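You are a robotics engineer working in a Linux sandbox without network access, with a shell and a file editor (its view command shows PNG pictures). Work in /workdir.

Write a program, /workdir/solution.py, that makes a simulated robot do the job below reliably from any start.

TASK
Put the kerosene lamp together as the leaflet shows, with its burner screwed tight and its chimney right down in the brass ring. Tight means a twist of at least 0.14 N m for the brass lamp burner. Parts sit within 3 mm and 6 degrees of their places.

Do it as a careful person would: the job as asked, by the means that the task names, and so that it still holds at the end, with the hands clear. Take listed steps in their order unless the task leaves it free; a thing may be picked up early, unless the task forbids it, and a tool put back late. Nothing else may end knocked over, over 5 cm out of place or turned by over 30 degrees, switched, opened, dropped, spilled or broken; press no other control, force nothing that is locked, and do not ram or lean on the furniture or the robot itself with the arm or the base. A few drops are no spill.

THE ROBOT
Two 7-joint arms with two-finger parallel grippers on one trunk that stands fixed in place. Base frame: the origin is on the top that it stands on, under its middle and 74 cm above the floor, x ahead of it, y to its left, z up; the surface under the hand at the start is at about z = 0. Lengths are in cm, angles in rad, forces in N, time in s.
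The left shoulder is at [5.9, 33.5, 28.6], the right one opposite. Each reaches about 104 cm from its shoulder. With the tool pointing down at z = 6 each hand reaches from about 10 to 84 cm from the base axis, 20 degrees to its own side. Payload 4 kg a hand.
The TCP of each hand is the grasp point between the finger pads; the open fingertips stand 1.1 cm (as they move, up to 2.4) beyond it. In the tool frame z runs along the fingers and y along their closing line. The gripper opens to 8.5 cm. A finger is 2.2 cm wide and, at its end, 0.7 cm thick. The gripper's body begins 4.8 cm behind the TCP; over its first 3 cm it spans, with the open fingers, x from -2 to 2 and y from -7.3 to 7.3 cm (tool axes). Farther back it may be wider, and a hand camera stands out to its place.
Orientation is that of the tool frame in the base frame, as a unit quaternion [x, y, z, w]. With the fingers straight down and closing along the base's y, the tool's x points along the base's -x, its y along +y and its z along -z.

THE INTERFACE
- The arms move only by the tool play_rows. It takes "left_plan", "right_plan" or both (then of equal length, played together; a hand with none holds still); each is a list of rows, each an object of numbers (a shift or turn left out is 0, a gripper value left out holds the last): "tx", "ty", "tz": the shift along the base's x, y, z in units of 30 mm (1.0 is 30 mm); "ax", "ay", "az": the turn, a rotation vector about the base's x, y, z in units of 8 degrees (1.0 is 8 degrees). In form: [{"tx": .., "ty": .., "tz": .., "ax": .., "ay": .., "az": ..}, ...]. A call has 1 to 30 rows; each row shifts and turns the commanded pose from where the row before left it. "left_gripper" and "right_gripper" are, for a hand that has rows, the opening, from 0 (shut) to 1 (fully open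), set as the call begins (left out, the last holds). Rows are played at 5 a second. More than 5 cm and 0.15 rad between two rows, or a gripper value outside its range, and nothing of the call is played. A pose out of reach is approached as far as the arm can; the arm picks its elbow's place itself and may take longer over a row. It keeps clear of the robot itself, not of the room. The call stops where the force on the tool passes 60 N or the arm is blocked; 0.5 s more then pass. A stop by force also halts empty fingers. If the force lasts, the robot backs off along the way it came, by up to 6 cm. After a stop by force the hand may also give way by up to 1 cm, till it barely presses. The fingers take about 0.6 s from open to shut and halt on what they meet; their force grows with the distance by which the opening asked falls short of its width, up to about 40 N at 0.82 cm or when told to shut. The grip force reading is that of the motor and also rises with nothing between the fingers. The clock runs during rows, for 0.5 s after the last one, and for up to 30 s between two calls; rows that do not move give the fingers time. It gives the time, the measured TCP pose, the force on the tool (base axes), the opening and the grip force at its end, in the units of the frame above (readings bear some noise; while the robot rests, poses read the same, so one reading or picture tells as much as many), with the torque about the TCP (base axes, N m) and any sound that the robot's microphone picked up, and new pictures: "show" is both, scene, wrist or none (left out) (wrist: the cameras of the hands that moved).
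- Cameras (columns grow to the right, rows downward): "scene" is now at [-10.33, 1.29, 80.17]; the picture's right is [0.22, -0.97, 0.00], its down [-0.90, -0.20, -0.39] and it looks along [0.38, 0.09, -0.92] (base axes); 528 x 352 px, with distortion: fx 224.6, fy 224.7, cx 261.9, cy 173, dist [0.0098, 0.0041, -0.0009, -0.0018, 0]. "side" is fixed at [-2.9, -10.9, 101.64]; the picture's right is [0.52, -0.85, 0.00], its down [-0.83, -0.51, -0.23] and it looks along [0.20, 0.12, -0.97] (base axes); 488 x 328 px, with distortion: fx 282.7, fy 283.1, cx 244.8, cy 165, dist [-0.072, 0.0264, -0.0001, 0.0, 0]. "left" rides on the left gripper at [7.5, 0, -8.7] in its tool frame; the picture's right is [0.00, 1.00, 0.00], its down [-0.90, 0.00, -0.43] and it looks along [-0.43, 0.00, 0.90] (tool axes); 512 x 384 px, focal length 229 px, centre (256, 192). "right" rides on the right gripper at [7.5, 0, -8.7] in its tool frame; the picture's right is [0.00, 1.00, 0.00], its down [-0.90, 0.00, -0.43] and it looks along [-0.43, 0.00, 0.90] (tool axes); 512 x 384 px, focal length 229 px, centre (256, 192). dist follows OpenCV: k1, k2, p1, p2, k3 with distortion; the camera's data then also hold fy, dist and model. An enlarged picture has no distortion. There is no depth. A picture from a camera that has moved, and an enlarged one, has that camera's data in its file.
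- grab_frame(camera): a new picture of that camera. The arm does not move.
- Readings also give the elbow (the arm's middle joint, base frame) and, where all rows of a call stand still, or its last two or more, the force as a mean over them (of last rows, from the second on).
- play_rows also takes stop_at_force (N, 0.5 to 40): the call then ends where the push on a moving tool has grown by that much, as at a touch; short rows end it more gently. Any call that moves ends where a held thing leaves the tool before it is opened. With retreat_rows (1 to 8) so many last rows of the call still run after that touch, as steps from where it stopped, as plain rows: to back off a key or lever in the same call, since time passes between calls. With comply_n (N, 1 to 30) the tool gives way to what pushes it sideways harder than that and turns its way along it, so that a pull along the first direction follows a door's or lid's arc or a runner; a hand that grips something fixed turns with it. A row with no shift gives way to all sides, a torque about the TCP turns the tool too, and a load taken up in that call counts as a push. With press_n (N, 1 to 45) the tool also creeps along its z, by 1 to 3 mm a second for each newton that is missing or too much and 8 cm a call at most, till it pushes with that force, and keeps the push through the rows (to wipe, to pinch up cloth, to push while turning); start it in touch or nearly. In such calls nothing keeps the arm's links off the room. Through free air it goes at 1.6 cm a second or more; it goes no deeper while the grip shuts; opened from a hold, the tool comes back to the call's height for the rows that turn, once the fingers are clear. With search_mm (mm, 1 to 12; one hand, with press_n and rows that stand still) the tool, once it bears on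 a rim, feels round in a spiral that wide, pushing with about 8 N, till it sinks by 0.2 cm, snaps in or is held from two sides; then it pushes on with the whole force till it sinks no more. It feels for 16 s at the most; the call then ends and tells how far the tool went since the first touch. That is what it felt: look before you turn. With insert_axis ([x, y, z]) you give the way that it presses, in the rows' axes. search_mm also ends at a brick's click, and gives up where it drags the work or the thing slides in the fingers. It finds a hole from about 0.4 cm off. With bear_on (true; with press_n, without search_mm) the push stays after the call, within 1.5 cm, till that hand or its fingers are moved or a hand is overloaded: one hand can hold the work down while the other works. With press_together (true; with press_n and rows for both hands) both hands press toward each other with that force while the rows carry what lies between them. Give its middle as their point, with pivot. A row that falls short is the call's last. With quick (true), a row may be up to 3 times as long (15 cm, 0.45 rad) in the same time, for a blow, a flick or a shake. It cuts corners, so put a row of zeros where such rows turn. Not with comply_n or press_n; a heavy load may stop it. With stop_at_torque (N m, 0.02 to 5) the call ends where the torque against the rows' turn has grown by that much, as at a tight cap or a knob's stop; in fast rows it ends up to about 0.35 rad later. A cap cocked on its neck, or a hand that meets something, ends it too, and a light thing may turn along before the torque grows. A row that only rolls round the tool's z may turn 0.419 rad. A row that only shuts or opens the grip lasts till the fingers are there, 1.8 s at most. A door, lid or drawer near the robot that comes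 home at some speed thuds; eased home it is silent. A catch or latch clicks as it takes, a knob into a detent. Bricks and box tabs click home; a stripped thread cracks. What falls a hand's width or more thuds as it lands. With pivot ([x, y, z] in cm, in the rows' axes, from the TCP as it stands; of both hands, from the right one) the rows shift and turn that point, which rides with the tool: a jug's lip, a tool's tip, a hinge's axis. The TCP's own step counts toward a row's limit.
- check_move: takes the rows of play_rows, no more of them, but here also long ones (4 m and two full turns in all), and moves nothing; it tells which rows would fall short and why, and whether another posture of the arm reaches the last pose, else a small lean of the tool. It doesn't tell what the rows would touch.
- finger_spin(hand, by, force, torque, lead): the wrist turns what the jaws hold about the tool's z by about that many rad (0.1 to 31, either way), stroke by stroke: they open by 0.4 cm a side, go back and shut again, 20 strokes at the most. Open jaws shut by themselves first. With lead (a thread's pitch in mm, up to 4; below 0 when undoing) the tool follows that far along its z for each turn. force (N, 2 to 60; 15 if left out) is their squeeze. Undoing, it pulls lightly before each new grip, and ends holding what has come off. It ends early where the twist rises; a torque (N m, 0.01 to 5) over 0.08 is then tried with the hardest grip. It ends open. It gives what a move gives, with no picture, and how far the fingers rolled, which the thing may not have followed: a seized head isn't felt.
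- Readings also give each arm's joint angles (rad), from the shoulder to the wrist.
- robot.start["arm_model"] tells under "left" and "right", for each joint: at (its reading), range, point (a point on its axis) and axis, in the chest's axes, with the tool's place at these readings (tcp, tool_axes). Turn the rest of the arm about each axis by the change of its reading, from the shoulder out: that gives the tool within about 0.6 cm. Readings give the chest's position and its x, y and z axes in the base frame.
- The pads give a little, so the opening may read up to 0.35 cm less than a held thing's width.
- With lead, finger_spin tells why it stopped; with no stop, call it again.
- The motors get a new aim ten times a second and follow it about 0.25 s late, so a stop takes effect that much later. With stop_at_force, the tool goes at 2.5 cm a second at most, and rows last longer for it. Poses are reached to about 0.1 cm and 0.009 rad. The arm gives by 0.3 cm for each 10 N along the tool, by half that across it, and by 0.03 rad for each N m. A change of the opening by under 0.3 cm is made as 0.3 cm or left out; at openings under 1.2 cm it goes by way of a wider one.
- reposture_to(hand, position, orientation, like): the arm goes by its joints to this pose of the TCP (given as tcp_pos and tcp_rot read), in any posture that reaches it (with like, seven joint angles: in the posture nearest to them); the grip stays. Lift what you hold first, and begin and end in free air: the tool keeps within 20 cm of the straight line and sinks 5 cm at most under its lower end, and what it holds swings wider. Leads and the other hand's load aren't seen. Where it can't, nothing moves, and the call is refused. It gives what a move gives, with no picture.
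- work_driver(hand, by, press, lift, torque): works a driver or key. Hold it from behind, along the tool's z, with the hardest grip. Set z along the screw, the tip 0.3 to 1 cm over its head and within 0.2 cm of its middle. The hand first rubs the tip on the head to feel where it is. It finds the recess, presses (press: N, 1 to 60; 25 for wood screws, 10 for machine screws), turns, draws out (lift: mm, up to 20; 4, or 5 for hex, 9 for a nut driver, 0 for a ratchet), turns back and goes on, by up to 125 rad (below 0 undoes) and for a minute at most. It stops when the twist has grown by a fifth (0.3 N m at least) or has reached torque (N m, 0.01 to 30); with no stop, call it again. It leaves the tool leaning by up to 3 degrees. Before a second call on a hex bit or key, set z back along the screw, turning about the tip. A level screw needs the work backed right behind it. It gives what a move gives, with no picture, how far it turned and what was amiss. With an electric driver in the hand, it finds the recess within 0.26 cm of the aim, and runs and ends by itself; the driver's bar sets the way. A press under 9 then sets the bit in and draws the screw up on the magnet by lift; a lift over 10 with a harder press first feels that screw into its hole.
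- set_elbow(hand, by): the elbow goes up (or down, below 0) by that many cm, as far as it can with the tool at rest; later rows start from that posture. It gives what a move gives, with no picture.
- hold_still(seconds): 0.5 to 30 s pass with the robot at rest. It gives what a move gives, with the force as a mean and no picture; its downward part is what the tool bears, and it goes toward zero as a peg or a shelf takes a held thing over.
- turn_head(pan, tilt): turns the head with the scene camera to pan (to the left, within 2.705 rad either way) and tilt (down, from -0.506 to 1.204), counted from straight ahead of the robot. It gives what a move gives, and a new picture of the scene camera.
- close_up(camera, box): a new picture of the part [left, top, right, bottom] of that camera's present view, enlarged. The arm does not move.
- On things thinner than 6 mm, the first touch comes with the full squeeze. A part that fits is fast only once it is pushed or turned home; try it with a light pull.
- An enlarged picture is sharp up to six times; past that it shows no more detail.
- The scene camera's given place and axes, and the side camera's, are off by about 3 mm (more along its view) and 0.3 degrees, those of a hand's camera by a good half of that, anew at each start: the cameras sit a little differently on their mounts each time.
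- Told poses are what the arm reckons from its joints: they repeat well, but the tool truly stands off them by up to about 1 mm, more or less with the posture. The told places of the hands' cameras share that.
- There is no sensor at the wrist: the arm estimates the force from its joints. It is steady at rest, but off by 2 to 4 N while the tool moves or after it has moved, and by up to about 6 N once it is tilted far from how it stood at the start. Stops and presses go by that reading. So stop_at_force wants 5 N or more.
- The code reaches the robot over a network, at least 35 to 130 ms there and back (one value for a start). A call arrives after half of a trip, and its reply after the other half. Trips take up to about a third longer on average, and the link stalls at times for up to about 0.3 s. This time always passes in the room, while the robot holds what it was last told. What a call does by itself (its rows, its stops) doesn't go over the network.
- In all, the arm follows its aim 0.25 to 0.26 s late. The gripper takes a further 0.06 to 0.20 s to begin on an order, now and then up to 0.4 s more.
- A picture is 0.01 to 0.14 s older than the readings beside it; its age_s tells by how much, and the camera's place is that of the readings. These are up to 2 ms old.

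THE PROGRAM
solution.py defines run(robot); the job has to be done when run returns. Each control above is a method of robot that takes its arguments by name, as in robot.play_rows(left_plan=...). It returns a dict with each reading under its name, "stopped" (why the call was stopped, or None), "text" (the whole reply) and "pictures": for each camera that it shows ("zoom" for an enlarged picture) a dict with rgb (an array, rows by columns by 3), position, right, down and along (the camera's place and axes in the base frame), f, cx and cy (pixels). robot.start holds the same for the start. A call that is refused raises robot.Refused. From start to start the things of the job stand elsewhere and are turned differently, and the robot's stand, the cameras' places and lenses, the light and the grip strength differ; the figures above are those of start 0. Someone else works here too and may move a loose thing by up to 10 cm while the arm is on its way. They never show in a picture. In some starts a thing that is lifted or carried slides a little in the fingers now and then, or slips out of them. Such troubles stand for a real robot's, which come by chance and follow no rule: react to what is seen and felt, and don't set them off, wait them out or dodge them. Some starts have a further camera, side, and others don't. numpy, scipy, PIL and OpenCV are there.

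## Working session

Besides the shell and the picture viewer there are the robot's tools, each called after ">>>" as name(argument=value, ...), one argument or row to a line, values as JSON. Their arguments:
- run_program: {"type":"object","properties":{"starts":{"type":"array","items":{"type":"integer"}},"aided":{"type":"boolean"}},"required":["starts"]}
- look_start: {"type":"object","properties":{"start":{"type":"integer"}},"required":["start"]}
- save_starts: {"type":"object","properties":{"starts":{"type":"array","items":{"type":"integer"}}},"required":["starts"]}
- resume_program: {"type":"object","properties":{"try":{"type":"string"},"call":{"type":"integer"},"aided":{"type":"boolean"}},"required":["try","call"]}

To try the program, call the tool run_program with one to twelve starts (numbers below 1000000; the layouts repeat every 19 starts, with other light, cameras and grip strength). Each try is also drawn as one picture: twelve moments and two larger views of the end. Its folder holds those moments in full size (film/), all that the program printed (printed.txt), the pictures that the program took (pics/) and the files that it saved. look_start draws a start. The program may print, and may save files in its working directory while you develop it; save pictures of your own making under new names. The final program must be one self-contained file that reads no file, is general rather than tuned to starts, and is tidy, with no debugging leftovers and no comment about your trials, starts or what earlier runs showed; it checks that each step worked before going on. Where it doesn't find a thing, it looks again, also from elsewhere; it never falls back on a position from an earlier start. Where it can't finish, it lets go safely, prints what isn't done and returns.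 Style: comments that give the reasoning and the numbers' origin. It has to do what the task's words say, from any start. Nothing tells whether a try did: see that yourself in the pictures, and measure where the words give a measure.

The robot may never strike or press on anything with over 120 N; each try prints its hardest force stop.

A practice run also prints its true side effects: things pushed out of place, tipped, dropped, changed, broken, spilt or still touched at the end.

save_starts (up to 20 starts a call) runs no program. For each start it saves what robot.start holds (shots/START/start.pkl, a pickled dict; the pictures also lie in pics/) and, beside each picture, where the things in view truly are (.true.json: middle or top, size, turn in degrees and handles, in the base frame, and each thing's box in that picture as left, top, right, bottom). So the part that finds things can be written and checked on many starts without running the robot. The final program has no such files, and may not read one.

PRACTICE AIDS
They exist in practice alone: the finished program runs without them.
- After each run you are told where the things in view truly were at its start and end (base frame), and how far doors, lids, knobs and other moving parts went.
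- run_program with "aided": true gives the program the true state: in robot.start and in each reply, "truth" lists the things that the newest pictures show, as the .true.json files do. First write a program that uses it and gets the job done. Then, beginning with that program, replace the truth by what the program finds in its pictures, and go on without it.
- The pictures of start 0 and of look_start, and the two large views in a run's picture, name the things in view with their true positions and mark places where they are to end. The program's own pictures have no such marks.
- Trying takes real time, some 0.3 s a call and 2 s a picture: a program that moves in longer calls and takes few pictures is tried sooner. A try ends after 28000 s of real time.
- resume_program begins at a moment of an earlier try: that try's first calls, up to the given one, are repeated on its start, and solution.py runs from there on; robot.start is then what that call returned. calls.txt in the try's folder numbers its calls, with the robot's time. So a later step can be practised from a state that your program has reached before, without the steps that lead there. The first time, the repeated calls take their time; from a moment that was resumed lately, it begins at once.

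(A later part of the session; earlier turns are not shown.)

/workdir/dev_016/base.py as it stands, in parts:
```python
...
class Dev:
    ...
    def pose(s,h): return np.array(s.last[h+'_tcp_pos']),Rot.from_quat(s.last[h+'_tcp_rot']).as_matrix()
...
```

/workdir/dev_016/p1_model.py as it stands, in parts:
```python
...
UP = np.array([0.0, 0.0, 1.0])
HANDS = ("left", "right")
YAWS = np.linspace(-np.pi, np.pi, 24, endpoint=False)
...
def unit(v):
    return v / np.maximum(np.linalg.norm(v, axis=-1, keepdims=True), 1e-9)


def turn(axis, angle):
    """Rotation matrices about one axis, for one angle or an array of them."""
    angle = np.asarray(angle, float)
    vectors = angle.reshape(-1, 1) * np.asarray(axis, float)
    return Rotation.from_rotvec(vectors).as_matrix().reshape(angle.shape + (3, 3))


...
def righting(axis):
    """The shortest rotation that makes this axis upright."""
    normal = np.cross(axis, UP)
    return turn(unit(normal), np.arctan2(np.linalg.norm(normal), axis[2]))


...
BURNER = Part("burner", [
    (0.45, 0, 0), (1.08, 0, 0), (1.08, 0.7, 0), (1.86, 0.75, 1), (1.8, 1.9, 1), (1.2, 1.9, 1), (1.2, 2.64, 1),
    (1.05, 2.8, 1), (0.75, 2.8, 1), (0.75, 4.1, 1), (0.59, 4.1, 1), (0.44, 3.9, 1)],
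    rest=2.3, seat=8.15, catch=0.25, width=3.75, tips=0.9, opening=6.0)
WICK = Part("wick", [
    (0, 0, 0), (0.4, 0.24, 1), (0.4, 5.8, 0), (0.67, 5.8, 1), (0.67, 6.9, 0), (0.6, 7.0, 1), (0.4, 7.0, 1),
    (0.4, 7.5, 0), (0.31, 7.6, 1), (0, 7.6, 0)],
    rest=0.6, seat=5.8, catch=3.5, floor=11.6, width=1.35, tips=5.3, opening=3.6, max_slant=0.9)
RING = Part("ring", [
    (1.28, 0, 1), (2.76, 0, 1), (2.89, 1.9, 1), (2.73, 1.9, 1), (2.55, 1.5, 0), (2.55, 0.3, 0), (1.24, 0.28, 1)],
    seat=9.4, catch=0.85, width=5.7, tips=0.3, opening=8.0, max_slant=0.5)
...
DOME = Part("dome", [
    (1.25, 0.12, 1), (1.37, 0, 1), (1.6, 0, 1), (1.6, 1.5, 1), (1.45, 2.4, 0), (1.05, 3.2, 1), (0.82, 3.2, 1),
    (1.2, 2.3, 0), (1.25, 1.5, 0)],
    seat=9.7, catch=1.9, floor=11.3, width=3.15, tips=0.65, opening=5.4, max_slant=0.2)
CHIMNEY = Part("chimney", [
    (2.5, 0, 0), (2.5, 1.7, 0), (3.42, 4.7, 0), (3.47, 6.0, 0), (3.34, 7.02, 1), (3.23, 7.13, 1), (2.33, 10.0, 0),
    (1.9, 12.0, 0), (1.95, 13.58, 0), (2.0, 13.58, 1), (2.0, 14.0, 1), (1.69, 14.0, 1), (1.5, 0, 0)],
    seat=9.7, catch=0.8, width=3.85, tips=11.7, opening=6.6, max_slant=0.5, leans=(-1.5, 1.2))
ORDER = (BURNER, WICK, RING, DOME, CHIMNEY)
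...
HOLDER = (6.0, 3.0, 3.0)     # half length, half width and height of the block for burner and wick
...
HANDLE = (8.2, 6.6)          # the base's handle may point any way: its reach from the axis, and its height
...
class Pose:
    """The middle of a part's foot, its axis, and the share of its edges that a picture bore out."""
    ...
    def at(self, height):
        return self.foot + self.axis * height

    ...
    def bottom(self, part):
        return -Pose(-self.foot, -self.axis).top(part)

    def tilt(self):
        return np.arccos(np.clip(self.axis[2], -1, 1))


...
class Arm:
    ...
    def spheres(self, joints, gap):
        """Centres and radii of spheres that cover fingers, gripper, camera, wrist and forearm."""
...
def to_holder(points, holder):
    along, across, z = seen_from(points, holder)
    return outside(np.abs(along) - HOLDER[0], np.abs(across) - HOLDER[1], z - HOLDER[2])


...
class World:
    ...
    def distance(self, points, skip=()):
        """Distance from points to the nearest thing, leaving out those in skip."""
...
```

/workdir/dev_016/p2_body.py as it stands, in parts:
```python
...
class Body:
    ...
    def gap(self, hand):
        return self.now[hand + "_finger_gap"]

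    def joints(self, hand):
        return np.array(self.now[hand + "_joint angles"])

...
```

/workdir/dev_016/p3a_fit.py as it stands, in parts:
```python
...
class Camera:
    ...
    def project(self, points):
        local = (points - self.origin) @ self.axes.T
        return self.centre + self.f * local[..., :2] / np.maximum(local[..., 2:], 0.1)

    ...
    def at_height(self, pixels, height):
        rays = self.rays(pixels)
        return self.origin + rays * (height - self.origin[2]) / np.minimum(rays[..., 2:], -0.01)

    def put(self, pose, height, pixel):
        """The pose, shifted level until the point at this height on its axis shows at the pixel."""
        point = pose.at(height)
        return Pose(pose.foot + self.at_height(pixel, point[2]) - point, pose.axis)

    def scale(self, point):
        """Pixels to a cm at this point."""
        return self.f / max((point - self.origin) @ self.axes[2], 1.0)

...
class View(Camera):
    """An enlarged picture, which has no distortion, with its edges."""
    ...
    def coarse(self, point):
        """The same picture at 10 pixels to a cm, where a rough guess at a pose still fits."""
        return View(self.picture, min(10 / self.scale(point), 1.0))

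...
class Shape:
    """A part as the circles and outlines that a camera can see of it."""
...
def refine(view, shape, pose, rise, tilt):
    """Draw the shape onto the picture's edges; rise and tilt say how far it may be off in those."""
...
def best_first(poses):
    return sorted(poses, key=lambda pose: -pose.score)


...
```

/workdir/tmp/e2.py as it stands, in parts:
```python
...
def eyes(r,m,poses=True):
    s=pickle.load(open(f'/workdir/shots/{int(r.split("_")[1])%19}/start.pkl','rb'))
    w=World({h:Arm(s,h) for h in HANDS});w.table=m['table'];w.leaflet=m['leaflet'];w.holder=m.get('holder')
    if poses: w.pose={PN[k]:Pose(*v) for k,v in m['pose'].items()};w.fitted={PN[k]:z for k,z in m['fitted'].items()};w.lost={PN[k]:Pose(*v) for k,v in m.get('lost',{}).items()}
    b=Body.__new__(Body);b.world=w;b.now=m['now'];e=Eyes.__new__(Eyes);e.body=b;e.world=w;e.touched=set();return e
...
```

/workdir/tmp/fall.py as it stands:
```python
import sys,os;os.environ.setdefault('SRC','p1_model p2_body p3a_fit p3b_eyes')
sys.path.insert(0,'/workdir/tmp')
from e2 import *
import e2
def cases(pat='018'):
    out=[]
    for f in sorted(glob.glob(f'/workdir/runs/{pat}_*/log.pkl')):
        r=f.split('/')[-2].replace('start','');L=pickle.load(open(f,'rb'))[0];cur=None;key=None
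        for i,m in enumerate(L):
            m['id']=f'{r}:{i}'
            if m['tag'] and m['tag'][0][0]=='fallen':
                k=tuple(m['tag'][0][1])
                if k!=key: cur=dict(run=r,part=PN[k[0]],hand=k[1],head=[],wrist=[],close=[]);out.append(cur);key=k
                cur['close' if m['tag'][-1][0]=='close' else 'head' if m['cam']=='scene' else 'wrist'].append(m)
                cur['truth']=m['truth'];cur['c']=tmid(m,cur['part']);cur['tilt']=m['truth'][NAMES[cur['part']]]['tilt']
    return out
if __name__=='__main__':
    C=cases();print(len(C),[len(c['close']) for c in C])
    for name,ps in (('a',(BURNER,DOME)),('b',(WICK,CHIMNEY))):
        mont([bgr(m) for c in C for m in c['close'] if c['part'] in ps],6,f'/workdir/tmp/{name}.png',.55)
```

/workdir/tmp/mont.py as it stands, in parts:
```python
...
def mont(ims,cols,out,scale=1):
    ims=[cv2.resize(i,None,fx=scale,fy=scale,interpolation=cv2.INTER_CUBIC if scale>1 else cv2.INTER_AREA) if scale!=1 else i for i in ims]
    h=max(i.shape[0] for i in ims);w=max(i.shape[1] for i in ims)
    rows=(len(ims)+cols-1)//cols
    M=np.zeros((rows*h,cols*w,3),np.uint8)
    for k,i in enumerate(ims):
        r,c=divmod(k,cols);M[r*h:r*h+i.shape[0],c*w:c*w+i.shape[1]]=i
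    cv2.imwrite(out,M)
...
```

View /workdir/tmp/a.png

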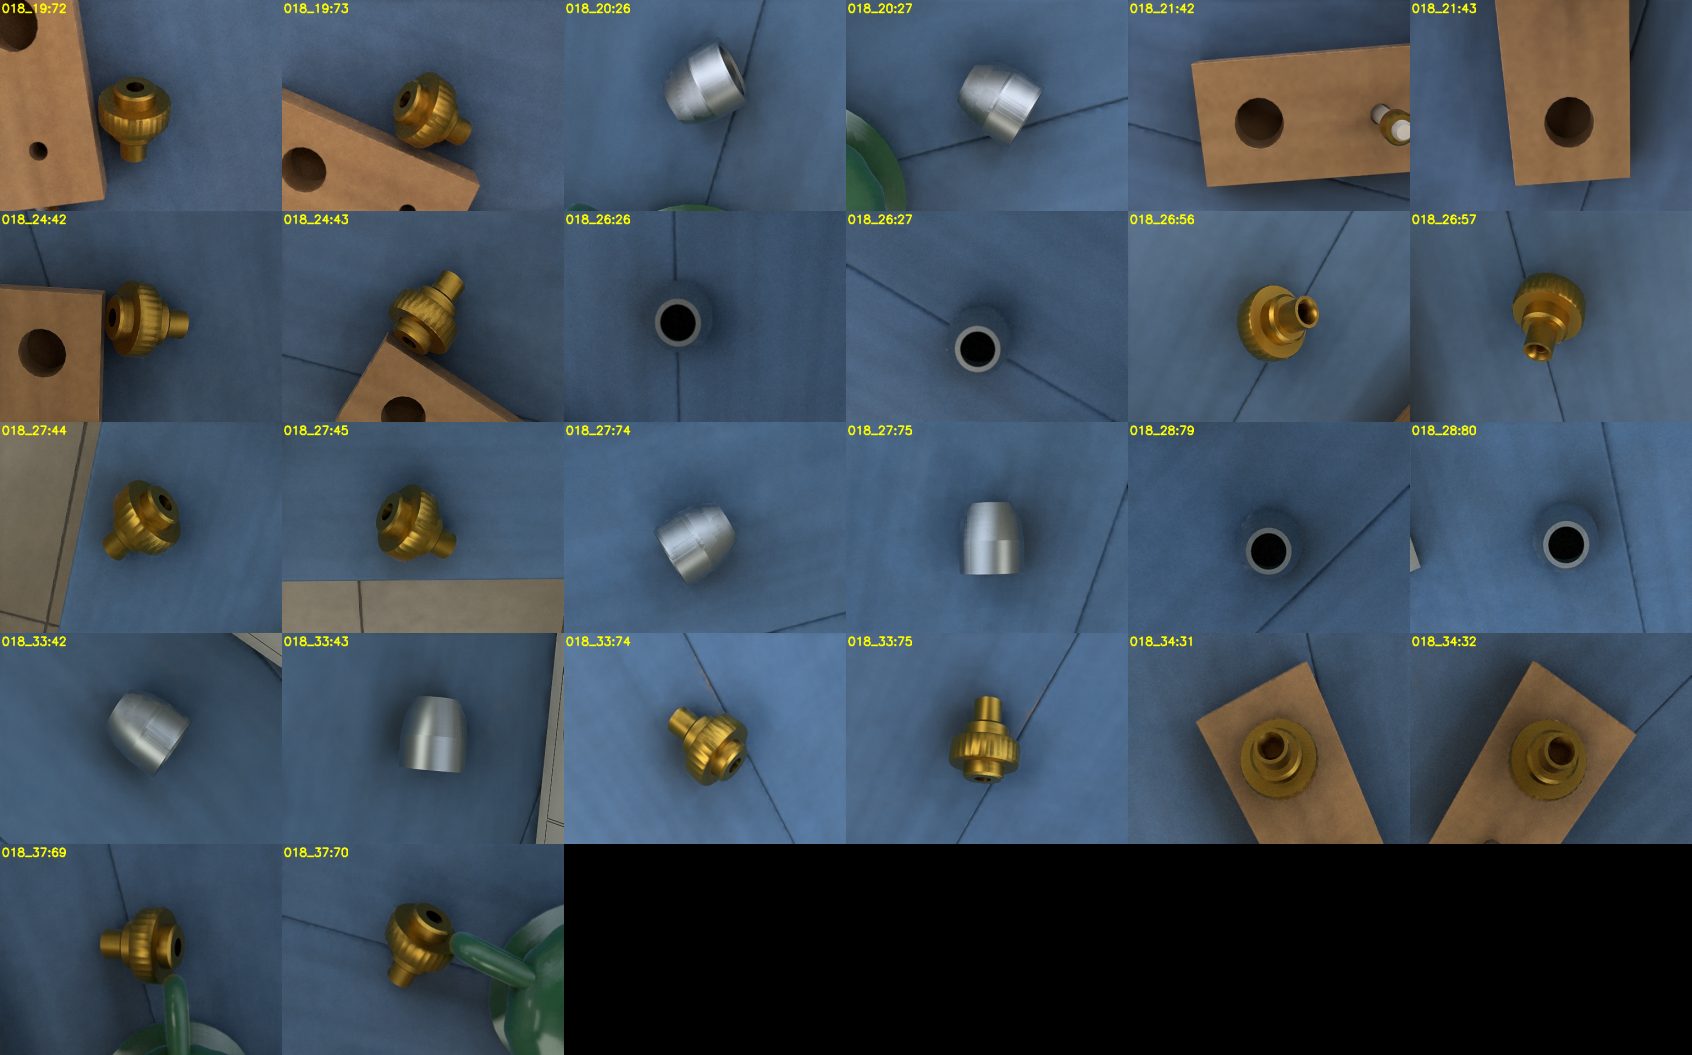

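View /workdir/tmp/b.png

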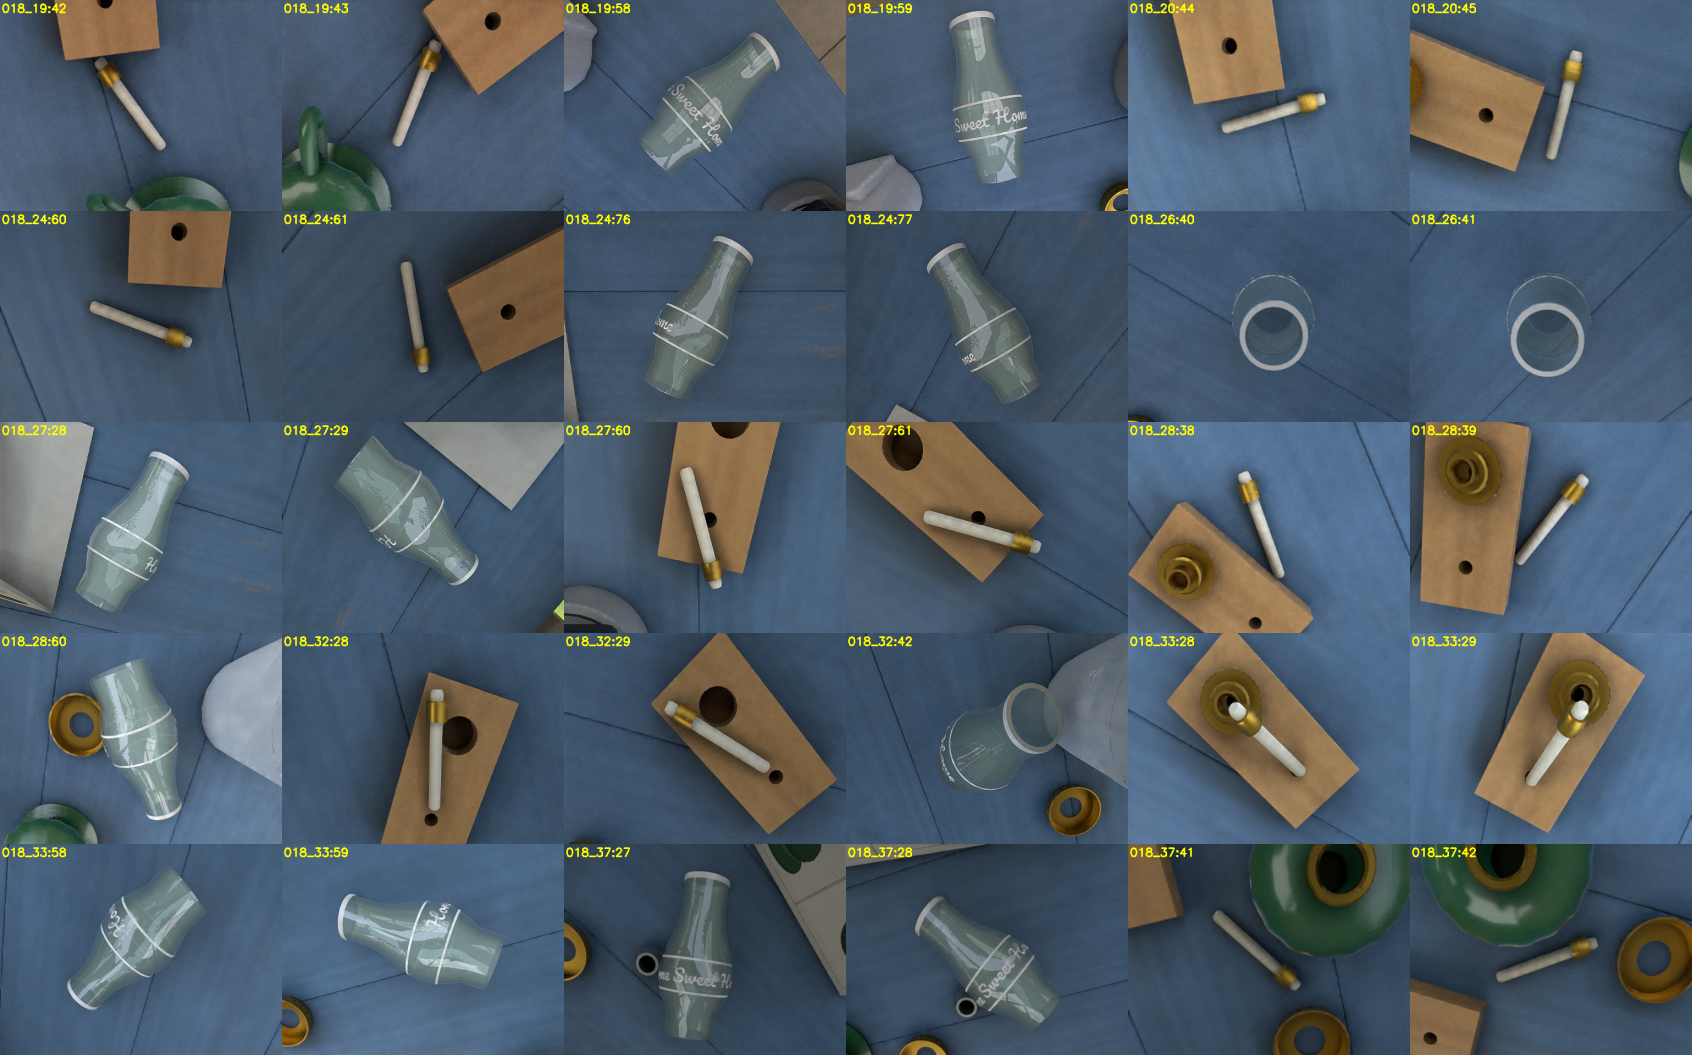

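```bash
cd /workdir/tmp && cat > hue.py <<'E'
from fall import *
C=cases();H=np.zeros((600,700,3),np.uint8)+255
def ab(im):
    l=np.log(cv2.GaussianBlur(im.astype(np.float32),(0,0),.8)+8);return np.dstack([l[...,0]-l[...,1],l[...,1]-l[...,2]])
rng=np.random.default_rng(0)
for c in C:
    for m in c['close']+c['head']:
        im=m['pic']['rgb'];x=ab(im).reshape(-1,2);rgb=cv2.GaussianBlur(im,(0,0),.8).reshape(-1,3)
        g=np.abs(cv2.Laplacian(cv2.GaussianBlur(ab(im),(0,0),1.5),-1)).sum(2).ravel()<.01
        i=rng.choice(np.nonzero(g)[0],1500)
        u=np.clip(350+x[i,0]*300,0,699).astype(int);v=np.clip(430-x[i,1]*300,0,599).astype(int);H[v,u]=rgb[i][:,::-1]
for k in np.arange(-1,1.5,.25):
    cv2.line(H,(int(350+k*300),590),(int(350+k*300),600),(0,0,0));cv2.line(H,(0,int(430-k*300)),(10,int(430-k*300)),(0,0,0))
    cv2.putText(H,'%.2f'%k,(int(335+k*300),585),0,.35,(0,0,0));cv2.putText(H,'%.2f'%k,(12,int(433-k*300)),0,.35,(0,0,0))
cv2.imwrite('a.png',cv2.resize(H,None,fx=1.6,fy=1.6,interpolation=0))
t=np.array([np.median(ab(m['pic']['rgb']).reshape(-1,2),0) for c in C for m in c['close'] if c['part'] in (DOME,RING)]);print(t.min(0),t.max(0),t.mean(0))
E
python hue.py
```

```text
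[-0.3  -0.26] [-0.21 -0.19] [-0.26 -0.22]
```

View /workdir/tmp/a.png

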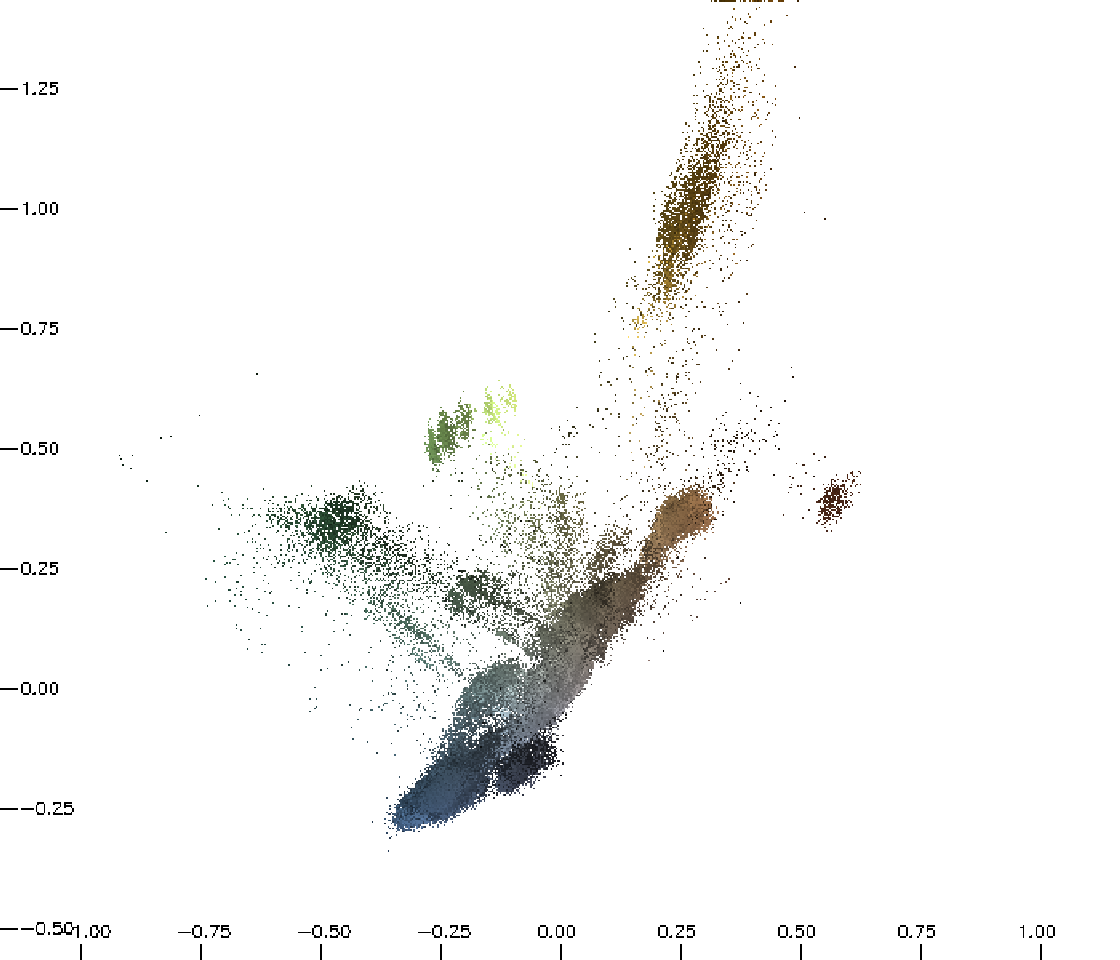

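```bash
cd /workdir && python - <<'E'
f='dev/p1_model.py';s=open(f).read()
s=s.replace("(0.45, 0, 0), (1.08, 0, 0), (1.08, 0.7, 0),","(0.45, 0, 1), (1.08, 0, 1), (1.08, 0.7, 1),")
open(f,'w').write(s)
E
cd tmp && cat > sil.py <<'E'
from fall import *
HUES = {"table": (-0.25, -0.21), "pale": (-0.04, 0.0), "wood": (0.26, 0.34), "green": (-0.45, 0.3), "brass": (0.25, 0.8)}
COL={BURNER:['brass'],RING:['brass'],WICK:['pale','brass'],DOME:['pale'],CHIMNEY:['pale']}
def coloured(view,names):
    hue=-np.diff(np.log(cv2.GaussianBlur(view.rgb,(0,0),0.8)+8),axis=2)
    nearest=np.linalg.norm(hue[...,None,:]-list(HUES.values()),axis=-1).argmin(-1)
    return np.isin(nearest,[list(HUES).index(n) for n in names])
def free_mask(self,view):
    world, step = self.world, 6
    pixels = np.moveaxis(np.mgrid[step // 2:view.size[1] - 1:step, step // 2:view.size[0] - 1:step][::-1], 0, -1)
    ground = view.at_height(pixels, 0.0)
    sight = unit(ground - view.origin)
    rays = ground[..., None, :] - sight[..., None, :] * np.arange(0, 36, 1.5)[:, None]
    free = world.distance(rays, (HOLDER, HANDLE, *world.lost)).min(-1) > 0.0
    free &= np.apply_along_axis(world.over_table, -1, view.at_height(pixels, 2.0)) > 0
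    for hand in HANDS:
        centres, radii = self.body.world.arms[hand].spheres(self.body.joints(hand),self.body.gap(hand))
        radii = np.minimum(radii, 3.0)
        ahead = sight @ (centres - view.origin).T
        free &= ((ahead < radii) | (((centres - view.origin) ** 2).sum(1) - ahead ** 2 > radii ** 2)).all(-1)
    return cv2.resize(free.astype(np.uint8), view.size.tolist())
def blobs(e,view,part):
    mask=coloured(view,COL[part])*free_mask(e,view)
    mask=ndimage.binary_fill_holes(ndimage.binary_closing(ndimage.binary_opening(mask,np.ones((3,3))),iterations=2))
    lab,n=ndimage.label(mask);out=[]
    for i in range(1,n+1):
        b=lab==i;px=np.argwhere(b).mean(0)[::-1];p=view.at_height(px,1.5);area=b.sum()/view.scale(p)**2
        if .3<area/AREA[part]<2.2: out.append((b,p,area))
    return out,mask
AREA={BURNER:9.5,WICK:6.5,RING:19,DOME:8.5,CHIMNEY:68}
k=np.arange(600)+.5;zz=1-2*k/600
AXES=np.c_[np.sqrt(1-zz**2)*np.cos(2.39996*k),np.sqrt(1-zz**2)*np.sin(2.39996*k),zz]
def silhouette(view,part,pose):
    r,z,_=part.profile.T;ring=turn(UP,YAWS)[:,:,0]@righting(pose.axis)
    px=np.round(view.project(pose.foot+z[:,None,None]*pose.axis+r[:,None,None]*ring)*8).astype(np.int32)
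    d=np.zeros(view.size[::-1],np.uint8)
    for i in range(len(px)-1): cv2.fillConvexPoly(d,cv2.convexHull(px[i:i+2].reshape(-1,2)),1,cv2.LINE_8,3)
    return d
def centroid(m):
    M=cv2.moments(m.astype(np.uint8),True);return np.array([M['m10'],M['m01']])/max(M['m00'],1)
def iou(a,b): return np.count_nonzero(a&b)/np.count_nonzero(a|b)
def lay(view,part,blob,floors):
    out=[];c=centroid(blob);blob=blob.astype(np.uint8)
    for axis in AXES:
        for fl in floors:
            p=Pose(np.zeros(3),axis);p=view.put(Pose(UP*(fl-p.bottom(part)),axis),part.height/2,c)
            p=view.put(p,part.height/2,2*c-centroid(silhouette(view,part,p)))
            p.score=iou(silhouette(view,part,p),blob);out.append(p)
    return best_first(out)
def solve(e,view,part,where,verbose=False):
    cv=view.coarse(where);B,mask=blobs(e,cv,part)
    if not B: return None,mask
    b,p,_=min(B,key=lambda x:np.linalg.norm(x[1]-where))
    floors=[0.0]+([2.8] if e.world.holder is not None and to_holder(p,e.world.holder)<1.5 else [])
    L=lay(cv,part,b,floors);ch=[]
    for q in L:
        if all(q.axis@o.axis<.95 or abs(q.bottom(part)-o.bottom(part))>1 for o in ch): ch.append(q)
        if len(ch)==8:break
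    sh=Shape(part);R=[]
    for q in ch:
        r=refine(cv,sh,q,.2,.15);r=refine(view,sh,r,.2,.1);edge=r.score
        g=Pose(r.foot,r.axis);io=iou(silhouette(cv,part,r),b.astype(np.uint8));dr=r.bottom(part)-q.bottom(part)
        R.append((io+edge-.1*abs(dr),q.score,io,edge,dr,r,q))
    R.sort(key=lambda x:-x[0])
    return R,mask
if __name__=='__main__':
  C=cases();ims=[]
  for part in ORDER:
    for c in C:
        if c['part'] is not part or (c['tilt']==0):continue
        for m in c['close']:
            e=eyes(c['run'],m);e.world.lost={};v=View(m['pic']);t0=time.time()
            R,mask=solve(e,v,part,c['c']);im=bgr(m)
            if R is None: print(m['id'],part.name,'none',c['tilt'])
            else:
                f=lambda x:'[iou %.2f>%.2f edge %.2f dz %+.1f tilt %3.0f>%3.0f]'%(x[1],x[2],x[3],x[4],np.degrees(x[6].tilt()),np.degrees(x[5].tilt()))
                r=R[0][5];o=[x for x in R if x[5].axis@r.axis<.9]
                print(m['id'],part.name,c['tilt'],f(R[0]),'err',r.at(part.height/2)-c['c'],f(o[0]) if o else '','%.1fs'%(time.time()-t0))
                cs,_=cv2.findContours(silhouette(v,part,r),cv2.RETR_EXTERNAL,cv2.CHAIN_APPROX_NONE);cv2.drawContours(im,cs,-1,(0,0,255),2)
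            cs,_=cv2.findContours(cv2.resize(mask.astype(np.uint8),v.size.tolist()),cv2.RETR_EXTERNAL,cv2.CHAIN_APPROX_NONE);cv2.drawContours(im,cs,-1,(0,255,0),1)
            ims.append(im)
  mont(ims[::2],7,'/workdir/tmp/a.png',.5)
E
time python sil.py
```

```text
018_19:72 burner 116 [iou 0.71>0.71 edge 0.28 dz -0.2 tilt  98>106] err [-0.1  -0.02  0.02] [iou 0.71>0.68 edge 0.22 dz -0.1 tilt  20> 28] 0.4s
018_19:73 burner 116 [iou 0.71>0.72 edge 0.50 dz -0.2 tilt 117>112] err [ 0.04 -0.03 -0.12] [iou 0.71>0.70 edge 0.20 dz +0.0 tilt  87> 88] 0.4s
018_24:42 burner 116 [iou 0.80>0.81 edge 0.50 dz -0.2 tilt 112>114] err [ 0.18 -0.08 -0.11] [iou 0.77>0.76 edge 0.24 dz -0.0 tilt  42> 50] 0.4s
018_24:43 burner 116 [iou 0.77>0.79 edge 0.51 dz -0.0 tilt 119>114] err [ 0.19 -0.15  0.04] [iou 0.76>0.77 edge 0.27 dz -0.3 tilt  78> 76] 0.4s
018_26:56 burner 43 [iou 0.82>0.82 edge 0.78 dz +0.1 tilt  49> 43] err [0.03 0.19 0.16] [iou 0.84>0.83 edge 0.23 dz -0.2 tilt 122>131] 0.4s
018_26:57 burner 43 [iou 0.80>0.80 edge 0.70 dz +0.1 tilt  39> 43] err [-0.18 -0.03  0.11] [iou 0.83>0.83 edge 0.30 dz +0.2 tilt 119>114] 0.4s
018_27:44 burner 116 [iou 0.71>0.70 edge 0.50 dz -0.1 tilt 115>116] err [-0.14 -0.12 -0.06] [iou 0.69>0.68 edge 0.24 dz -0.1 tilt  65> 58] 0.4s
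018_27:45 burner 116 [iou 0.67>0.69 edge 0.49 dz -0.1 tilt 113>113] err [-0.03  0.12 -0.02] [iou 0.71>0.66 edge 0.21 dz -0.0 tilt   7>  6] 0.4s
018_33:74 burner 116 [iou 0.62>0.63 edge 0.35 dz -0.3 tilt 120>123] err [ 0.02  0.06 -0.08] [iou 0.64>0.64 edge 0.19 dz -0.0 tilt   3>  2] 0.4s
018_33:75 burner 116 [iou 0.63>0.68 edge 0.51 dz -0.1 tilt 111>114] err [ 0.03 -0.03 -0.05] [iou 0.64>0.64 edge 0.22 dz +0.0 tilt  80> 82] 0.4s
018_34:31 burner 24 [iou 0.98>0.96 edge 0.45 dz +0.3 tilt 160>175] err [ 0.   -0.19 -2.39] [iou 0.96>0.97 edge 0.37 dz +0.2 tilt   3>  8] 0.6s
018_34:32 burner 24 [iou 0.98>0.92 edge 0.36 dz +0.2 tilt 170>172] err [ 0.13 -0.23 -2.5 ] [iou 0.96>0.94 edge 0.34 dz +0.1 tilt   9> 12] 0.6s
018_37:69 burner 116 [iou 0.67>0.66 edge 0.51 dz -0.0 tilt 113>113] err [-0.09 -0.18  0.07] [iou 0.68>0.68 edge 0.19 dz -0.1 tilt   3>  7] 0.4s
018_37:70 burner 116 [iou 0.68>0.67 edge 0.20 dz -0.1 tilt  94> 97] err [-0.13  0.01  0.21] [iou 0.67>0.66 edge 0.18 dz +0.0 tilt  93> 92] 0.4s
018_19:42 wick 87 [iou 0.82>0.81 edge 0.70 dz -0.0 tilt  91> 88] err [ 0.02 -0.05 -0.  ] [iou 0.78>0.82 edge 0.52 dz +0.1 tilt  88> 88] 0.3s
018_19:43 wick 87 [iou 0.79>0.80 edge 0.68 dz -0.0 tilt  91> 88] err [-0.06 -0.09  0.01] [iou 0.76>0.80 edge 0.49 dz +0.4 tilt 105> 94] 0.3s
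018_20:44 wick 87 [iou 0.82>0.87 edge 0.62 dz +0.0 tilt  96> 85] err [0.2  0.09 0.14] [iou 0.80>0.82 edge 0.48 dz -0.1 tilt 110>110] 0.3s
018_20:45 wick 87 [iou 0.86>0.88 edge 0.53 dz +0.1 tilt 114>106] err [ 0.26 -0.    1.04] [iou 0.81>0.82 edge 0.51 dz -0.0 tilt 110>107] 0.3s
018_24:60 wick 87 [iou 0.82>0.84 edge 0.65 dz +0.4 tilt 104> 89] err [ 0.15 -0.03  0.44] [iou 0.81>0.85 edge 0.47 dz +0.1 tilt 100> 97] 0.3s
018_24:61 wick 87 [iou 0.85>0.87 edge 0.61 dz +0.4 tilt 104> 88] err [0.02 0.   0.44] [iou 0.76>0.80 edge 0.41 dz -0.1 tilt  90> 87] 0.3s
018_27:60 wick 87 [iou 0.83>0.86 edge 0.69 dz +0.1 tilt  84> 86] err [-0.14 -0.07 -0.03] [iou 0.74>0.77 edge 0.49 dz +0.3 tilt 115>105] 0.5s
018_27:61 wick 87 [iou 0.86>0.88 edge 0.71 dz +0.1 tilt  84> 86] err [-0.1   0.07 -0.09] [iou 0.75>0.80 edge 0.51 dz +0.3 tilt 119>114] 0.5s
018_28:38 wick 87 [iou 0.82>0.85 edge 0.62 dz +0.4 tilt 102> 91] err [-0.   -0.11  0.46] [iou 0.82>0.82 edge 0.51 dz +0.5 tilt 106> 91] 0.3s
018_28:39 wick 87 [iou 0.77>0.79 edge 0.65 dz +0.3 tilt 102> 91] err [ 0.02 -0.12  0.37] [iou 0.77>0.79 edge 0.52 dz -0.1 tilt 121>118] 0.3s
018_32:28 wick 87 [iou 0.88>0.88 edge 0.71 dz +0.3 tilt  98> 88] err [ 0.1  -0.02  0.08] [iou 0.75>0.77 edge 0.55 dz +0.1 tilt 113>107] 0.5s
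018_32:29 wick 87 [iou 0.87>0.91 edge 0.72 dz +0.2 tilt  98> 88] err [0.09 0.01 0.01] [iou 0.83>0.88 edge 0.48 dz +0.0 tilt 121>117] 0.5s
018_33:28 wick 52 [iou 0.77>0.82 edge 0.40 dz -0.1 tilt 151>154] err [-0.17 -0.56 -1.74] [iou 0.71>0.72 edge 0.48 dz -0.2 tilt 143>142] 0.5s
018_33:29 wick 52 [iou 0.79>0.79 edge 0.41 dz +0.2 tilt 154>147] err [ 0.16 -0.22 -1.62] [iou 0.68>0.73 edge 0.43 dz -0.3 tilt 133>137] 0.5s
018_37:41 wick 87 [iou 0.80>0.84 edge 0.64 dz +0.5 tilt 102> 88] err [-0.07 -0.16  0.51] [iou 0.77>0.82 edge 0.51 dz +0.1 tilt 121>115] 0.3s
018_37:42 wick 87 [iou 0.81>0.85 edge 0.64 dz +0.5 tilt 109> 92] err [-0.07 -0.07  0.74] [iou 0.81>0.81 edge 0.46 dz -0.0 tilt 128>126] 0.3s
018_21:26 ring 28 [iou 0.81>0.83 edge 0.16 dz +0.1 tilt 117>128] err [  4.66   0.17 -13.62] [iou 0.81>0.83 edge 0.15 dz +0.2 tilt 129>139] 0.4s
018_21:27 ring 28 [iou 0.51>0.46 edge 0.15 dz -0.0 tilt  82> 80] err [  2.46  -0.3  -13.72] [iou 0.48>0.48 edge 0.12 dz -0.0 tilt  89> 87] 0.4s
018_20:26 dome 99 [iou 0.80>0.78 edge 0.59 dz +0.3 tilt  99> 99] err [ 0.4  -0.11  0.31] [iou 0.79>0.78 edge 0.26 dz -0.1 tilt  30> 32] 0.4s
018_20:27 dome 99 [iou 0.80>0.81 edge 0.54 dz +0.3 tilt  90> 98] err [0.14 0.33 0.25] [iou 0.83>0.84 edge 0.19 dz -0.2 tilt  10> 14] 0.3s
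018_27:74 dome 99 [iou 0.76>0.76 edge 0.43 dz +0.1 tilt  98> 98] err [-0.25  0.11  0.04] [iou 0.81>0.81 edge 0.20 dz +0.1 tilt  13> 11] 0.3s
018_27:75 dome 99 [iou 0.74>0.77 edge 0.49 dz +0.1 tilt  99>102] err [-0.17  0.11  0.11] [iou 0.75>0.76 edge 0.18 dz +0.0 tilt 157>161] 0.3s
018_33:42 dome 99 [iou 0.80>0.80 edge 0.48 dz +0.0 tilt  97>100] err [ 0.11  0.04 -0.01] [iou 0.82>0.83 edge 0.28 dz -0.1 tilt  13> 14] 0.3s
018_33:43 dome 99 [iou 0.82>0.82 edge 0.68 dz +0.1 tilt 100>100] err [0.07 0.18 0.1 ] [iou 0.83>0.83 edge 0.25 dz -0.1 tilt  10> 13] 0.3s
018_19:58 chimney 101 [iou 0.85>0.85 edge 0.57 dz +0.2 tilt  99>101] err [-0.07 -0.02  0.29] [iou 0.82>0.83 edge 0.22 dz -0.4 tilt  72> 70] 0.4s
018_19:59 chimney 101 [iou 0.86>0.87 edge 0.60 dz -0.2 tilt  99>103] err [-0.11  0.09  0.04] [iou 0.78>0.76 edge 0.17 dz +0.3 tilt  60> 64] 0.4s
018_24:76 chimney 101 [iou 0.87>0.86 edge 0.55 dz +0.4 tilt  97>101] err [ 0.01 -0.14  0.47] [iou 0.83>0.81 edge 0.26 dz +0.3 tilt  73> 75] 0.4s
018_24:77 chimney 101 [iou 0.88>0.86 edge 0.57 dz +0.3 tilt  97>101] err [-0.11 -0.23  0.44] [iou 0.82>0.81 edge 0.27 dz +0.0 tilt  69> 69] 0.4s
018_27:28 chimney 101 [iou 0.86>0.85 edge 0.23 dz -0.3 tilt  88> 84] err [-0.15  0.12  0.16] [iou 0.74>0.73 edge 0.18 dz -0.2 tilt  63> 61] 0.5s
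018_27:29 chimney 101 [iou 0.86>0.86 edge 0.65 dz +0.1 tilt  99>101] err [-0.2  -0.09  0.22] [iou 0.75>0.76 edge 0.12 dz -0.1 tilt  74> 75] 0.4s
018_28:60 chimney 101 [iou 0.82>0.83 edge 0.73 dz -0.1 tilt  99>103] err [0.07 0.07 0.14] [iou 0.75>0.76 edge 0.12 dz -0.1 tilt  56> 55] 0.4s
018_32:42 chimney 34 [iou 0.57>0.57 edge 0.27 dz -0.0 tilt  10> 11] err [-0.05 -0.04  0.2 ] [iou 0.43>0.42 edge 0.23 dz +0.0 tilt 154>152] 0.4s
018_33:58 chimney 101 [iou 0.81>0.81 edge 0.77 dz -0.3 tilt 101>102] err [ 0.1  -0.01 -0.02] [iou 0.70>0.71 edge 0.16 dz -0.2 tilt 104>107] 0.4s
018_33:59 chimney 101 [iou 0.81>0.83 edge 0.72 dz -0.4 tilt 101>102] err [ 0.07  0.07 -0.19] [iou 0.69>0.71 edge 0.26 dz -0.4 tilt 104>112] 0.4s
018_37:27 chimney 101 [iou 0.83>0.82 edge 0.56 dz +0.5 tilt  95>101] err [-0.18 -0.18  0.62] [iou 0.70>0.71 edge 0.31 dz -0.1 tilt 103>106] 0.5s
018_37:28 chimney 101 [iou 0.85>0.83 edge 0.60 dz +0.4 tilt  95>100] err [-0.17 -0.13  0.48] [iou 0.80>0.78 edge 0.22 dz +0.4 tilt  67> 69] 0.4s
real	0m22.083s
user	0m21.995s
sys	0m0.234s
```

View /workdir/tmp/a.png

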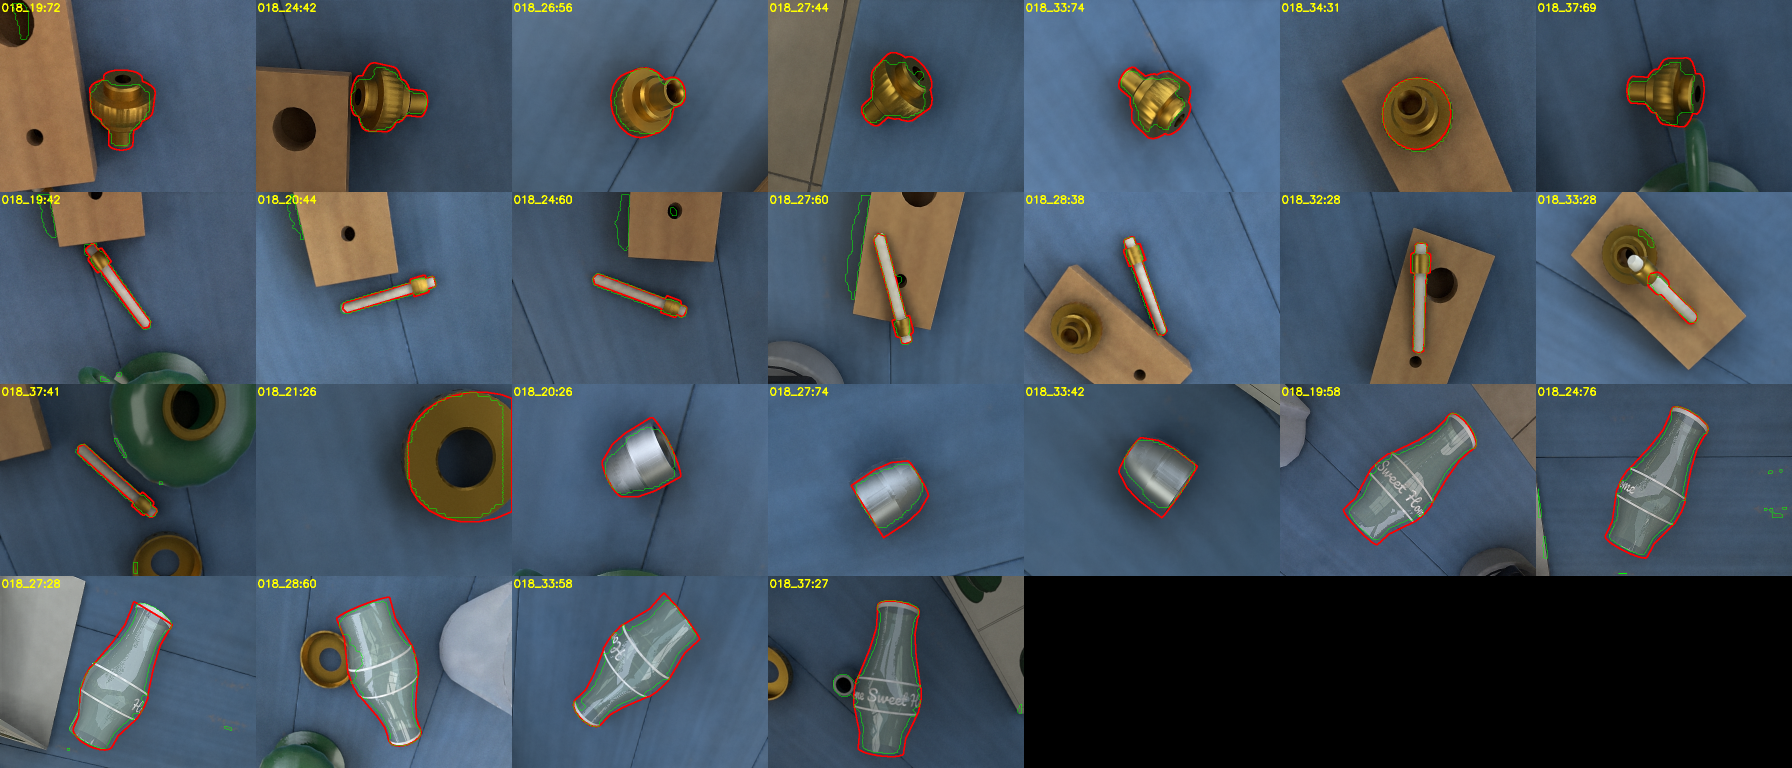

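```bash
cd /workdir; ls; ls dev tmp dev_016; wc -l dev/*.py; cat dev/mk.sh
```

```text
dev
dev_015
dev_016
pics
runs
shots
solution.py
start0
tmp
dev:
base.py
cfg.py
collect.py
drops.py
e1.py
e2.py
e3.py
e4.py
e5.py
e6.py
fake_eyes.py
hooks.py
mk.sh
old
p1_model.py
p2_body.py
p3a_fit.py
p3b_eyes.py
p3b_search.py
p4_job.py
profiles.py
s0.py
t.py

dev_016:
base.py
e1.py
e2.py
e3.py
e4.py
e5.py
e6.py
fake_eyes.py
hooks.py
mk.sh
old
p1_model.py
p2_body.py
p3a_fit.py
p3b_eyes.py
p3b_search.py
p4_job.py
profiles.py
s0.py
t.py

tmp:
a.png
b.png
calib.py
calls.py
data.py
e1.py
e2.py
fall.py
hue.py
mont.py
offlie.py
offplan.py
ov.py
rel.py
show.py
sil.py
t_room.py
t_search.py
top.py
v1.py
vis.py
w1.py
    95 dev/base.py
     1 dev/cfg.py
    43 dev/collect.py
    51 dev/drops.py
    24 dev/e1.py
    24 dev/e2.py
    23 dev/e3.py
    19 dev/e4.py
    19 dev/e5.py
    18 dev/e6.py
    74 dev/fake_eyes.py
    73 dev/hooks.py
   348 dev/p1_model.py
   208 dev/p2_body.py
   214 dev/p3a_fit.py
   275 dev/p3b_eyes.py
    57 dev/p3b_search.py
   450 dev/p4_job.py
     6 dev/profiles.py
     2 dev/s0.py
    12 dev/t.py
  2036 total
#!/bin/bash
cd /workdir/dev; cat "$@" > /workdir/solution.py
```

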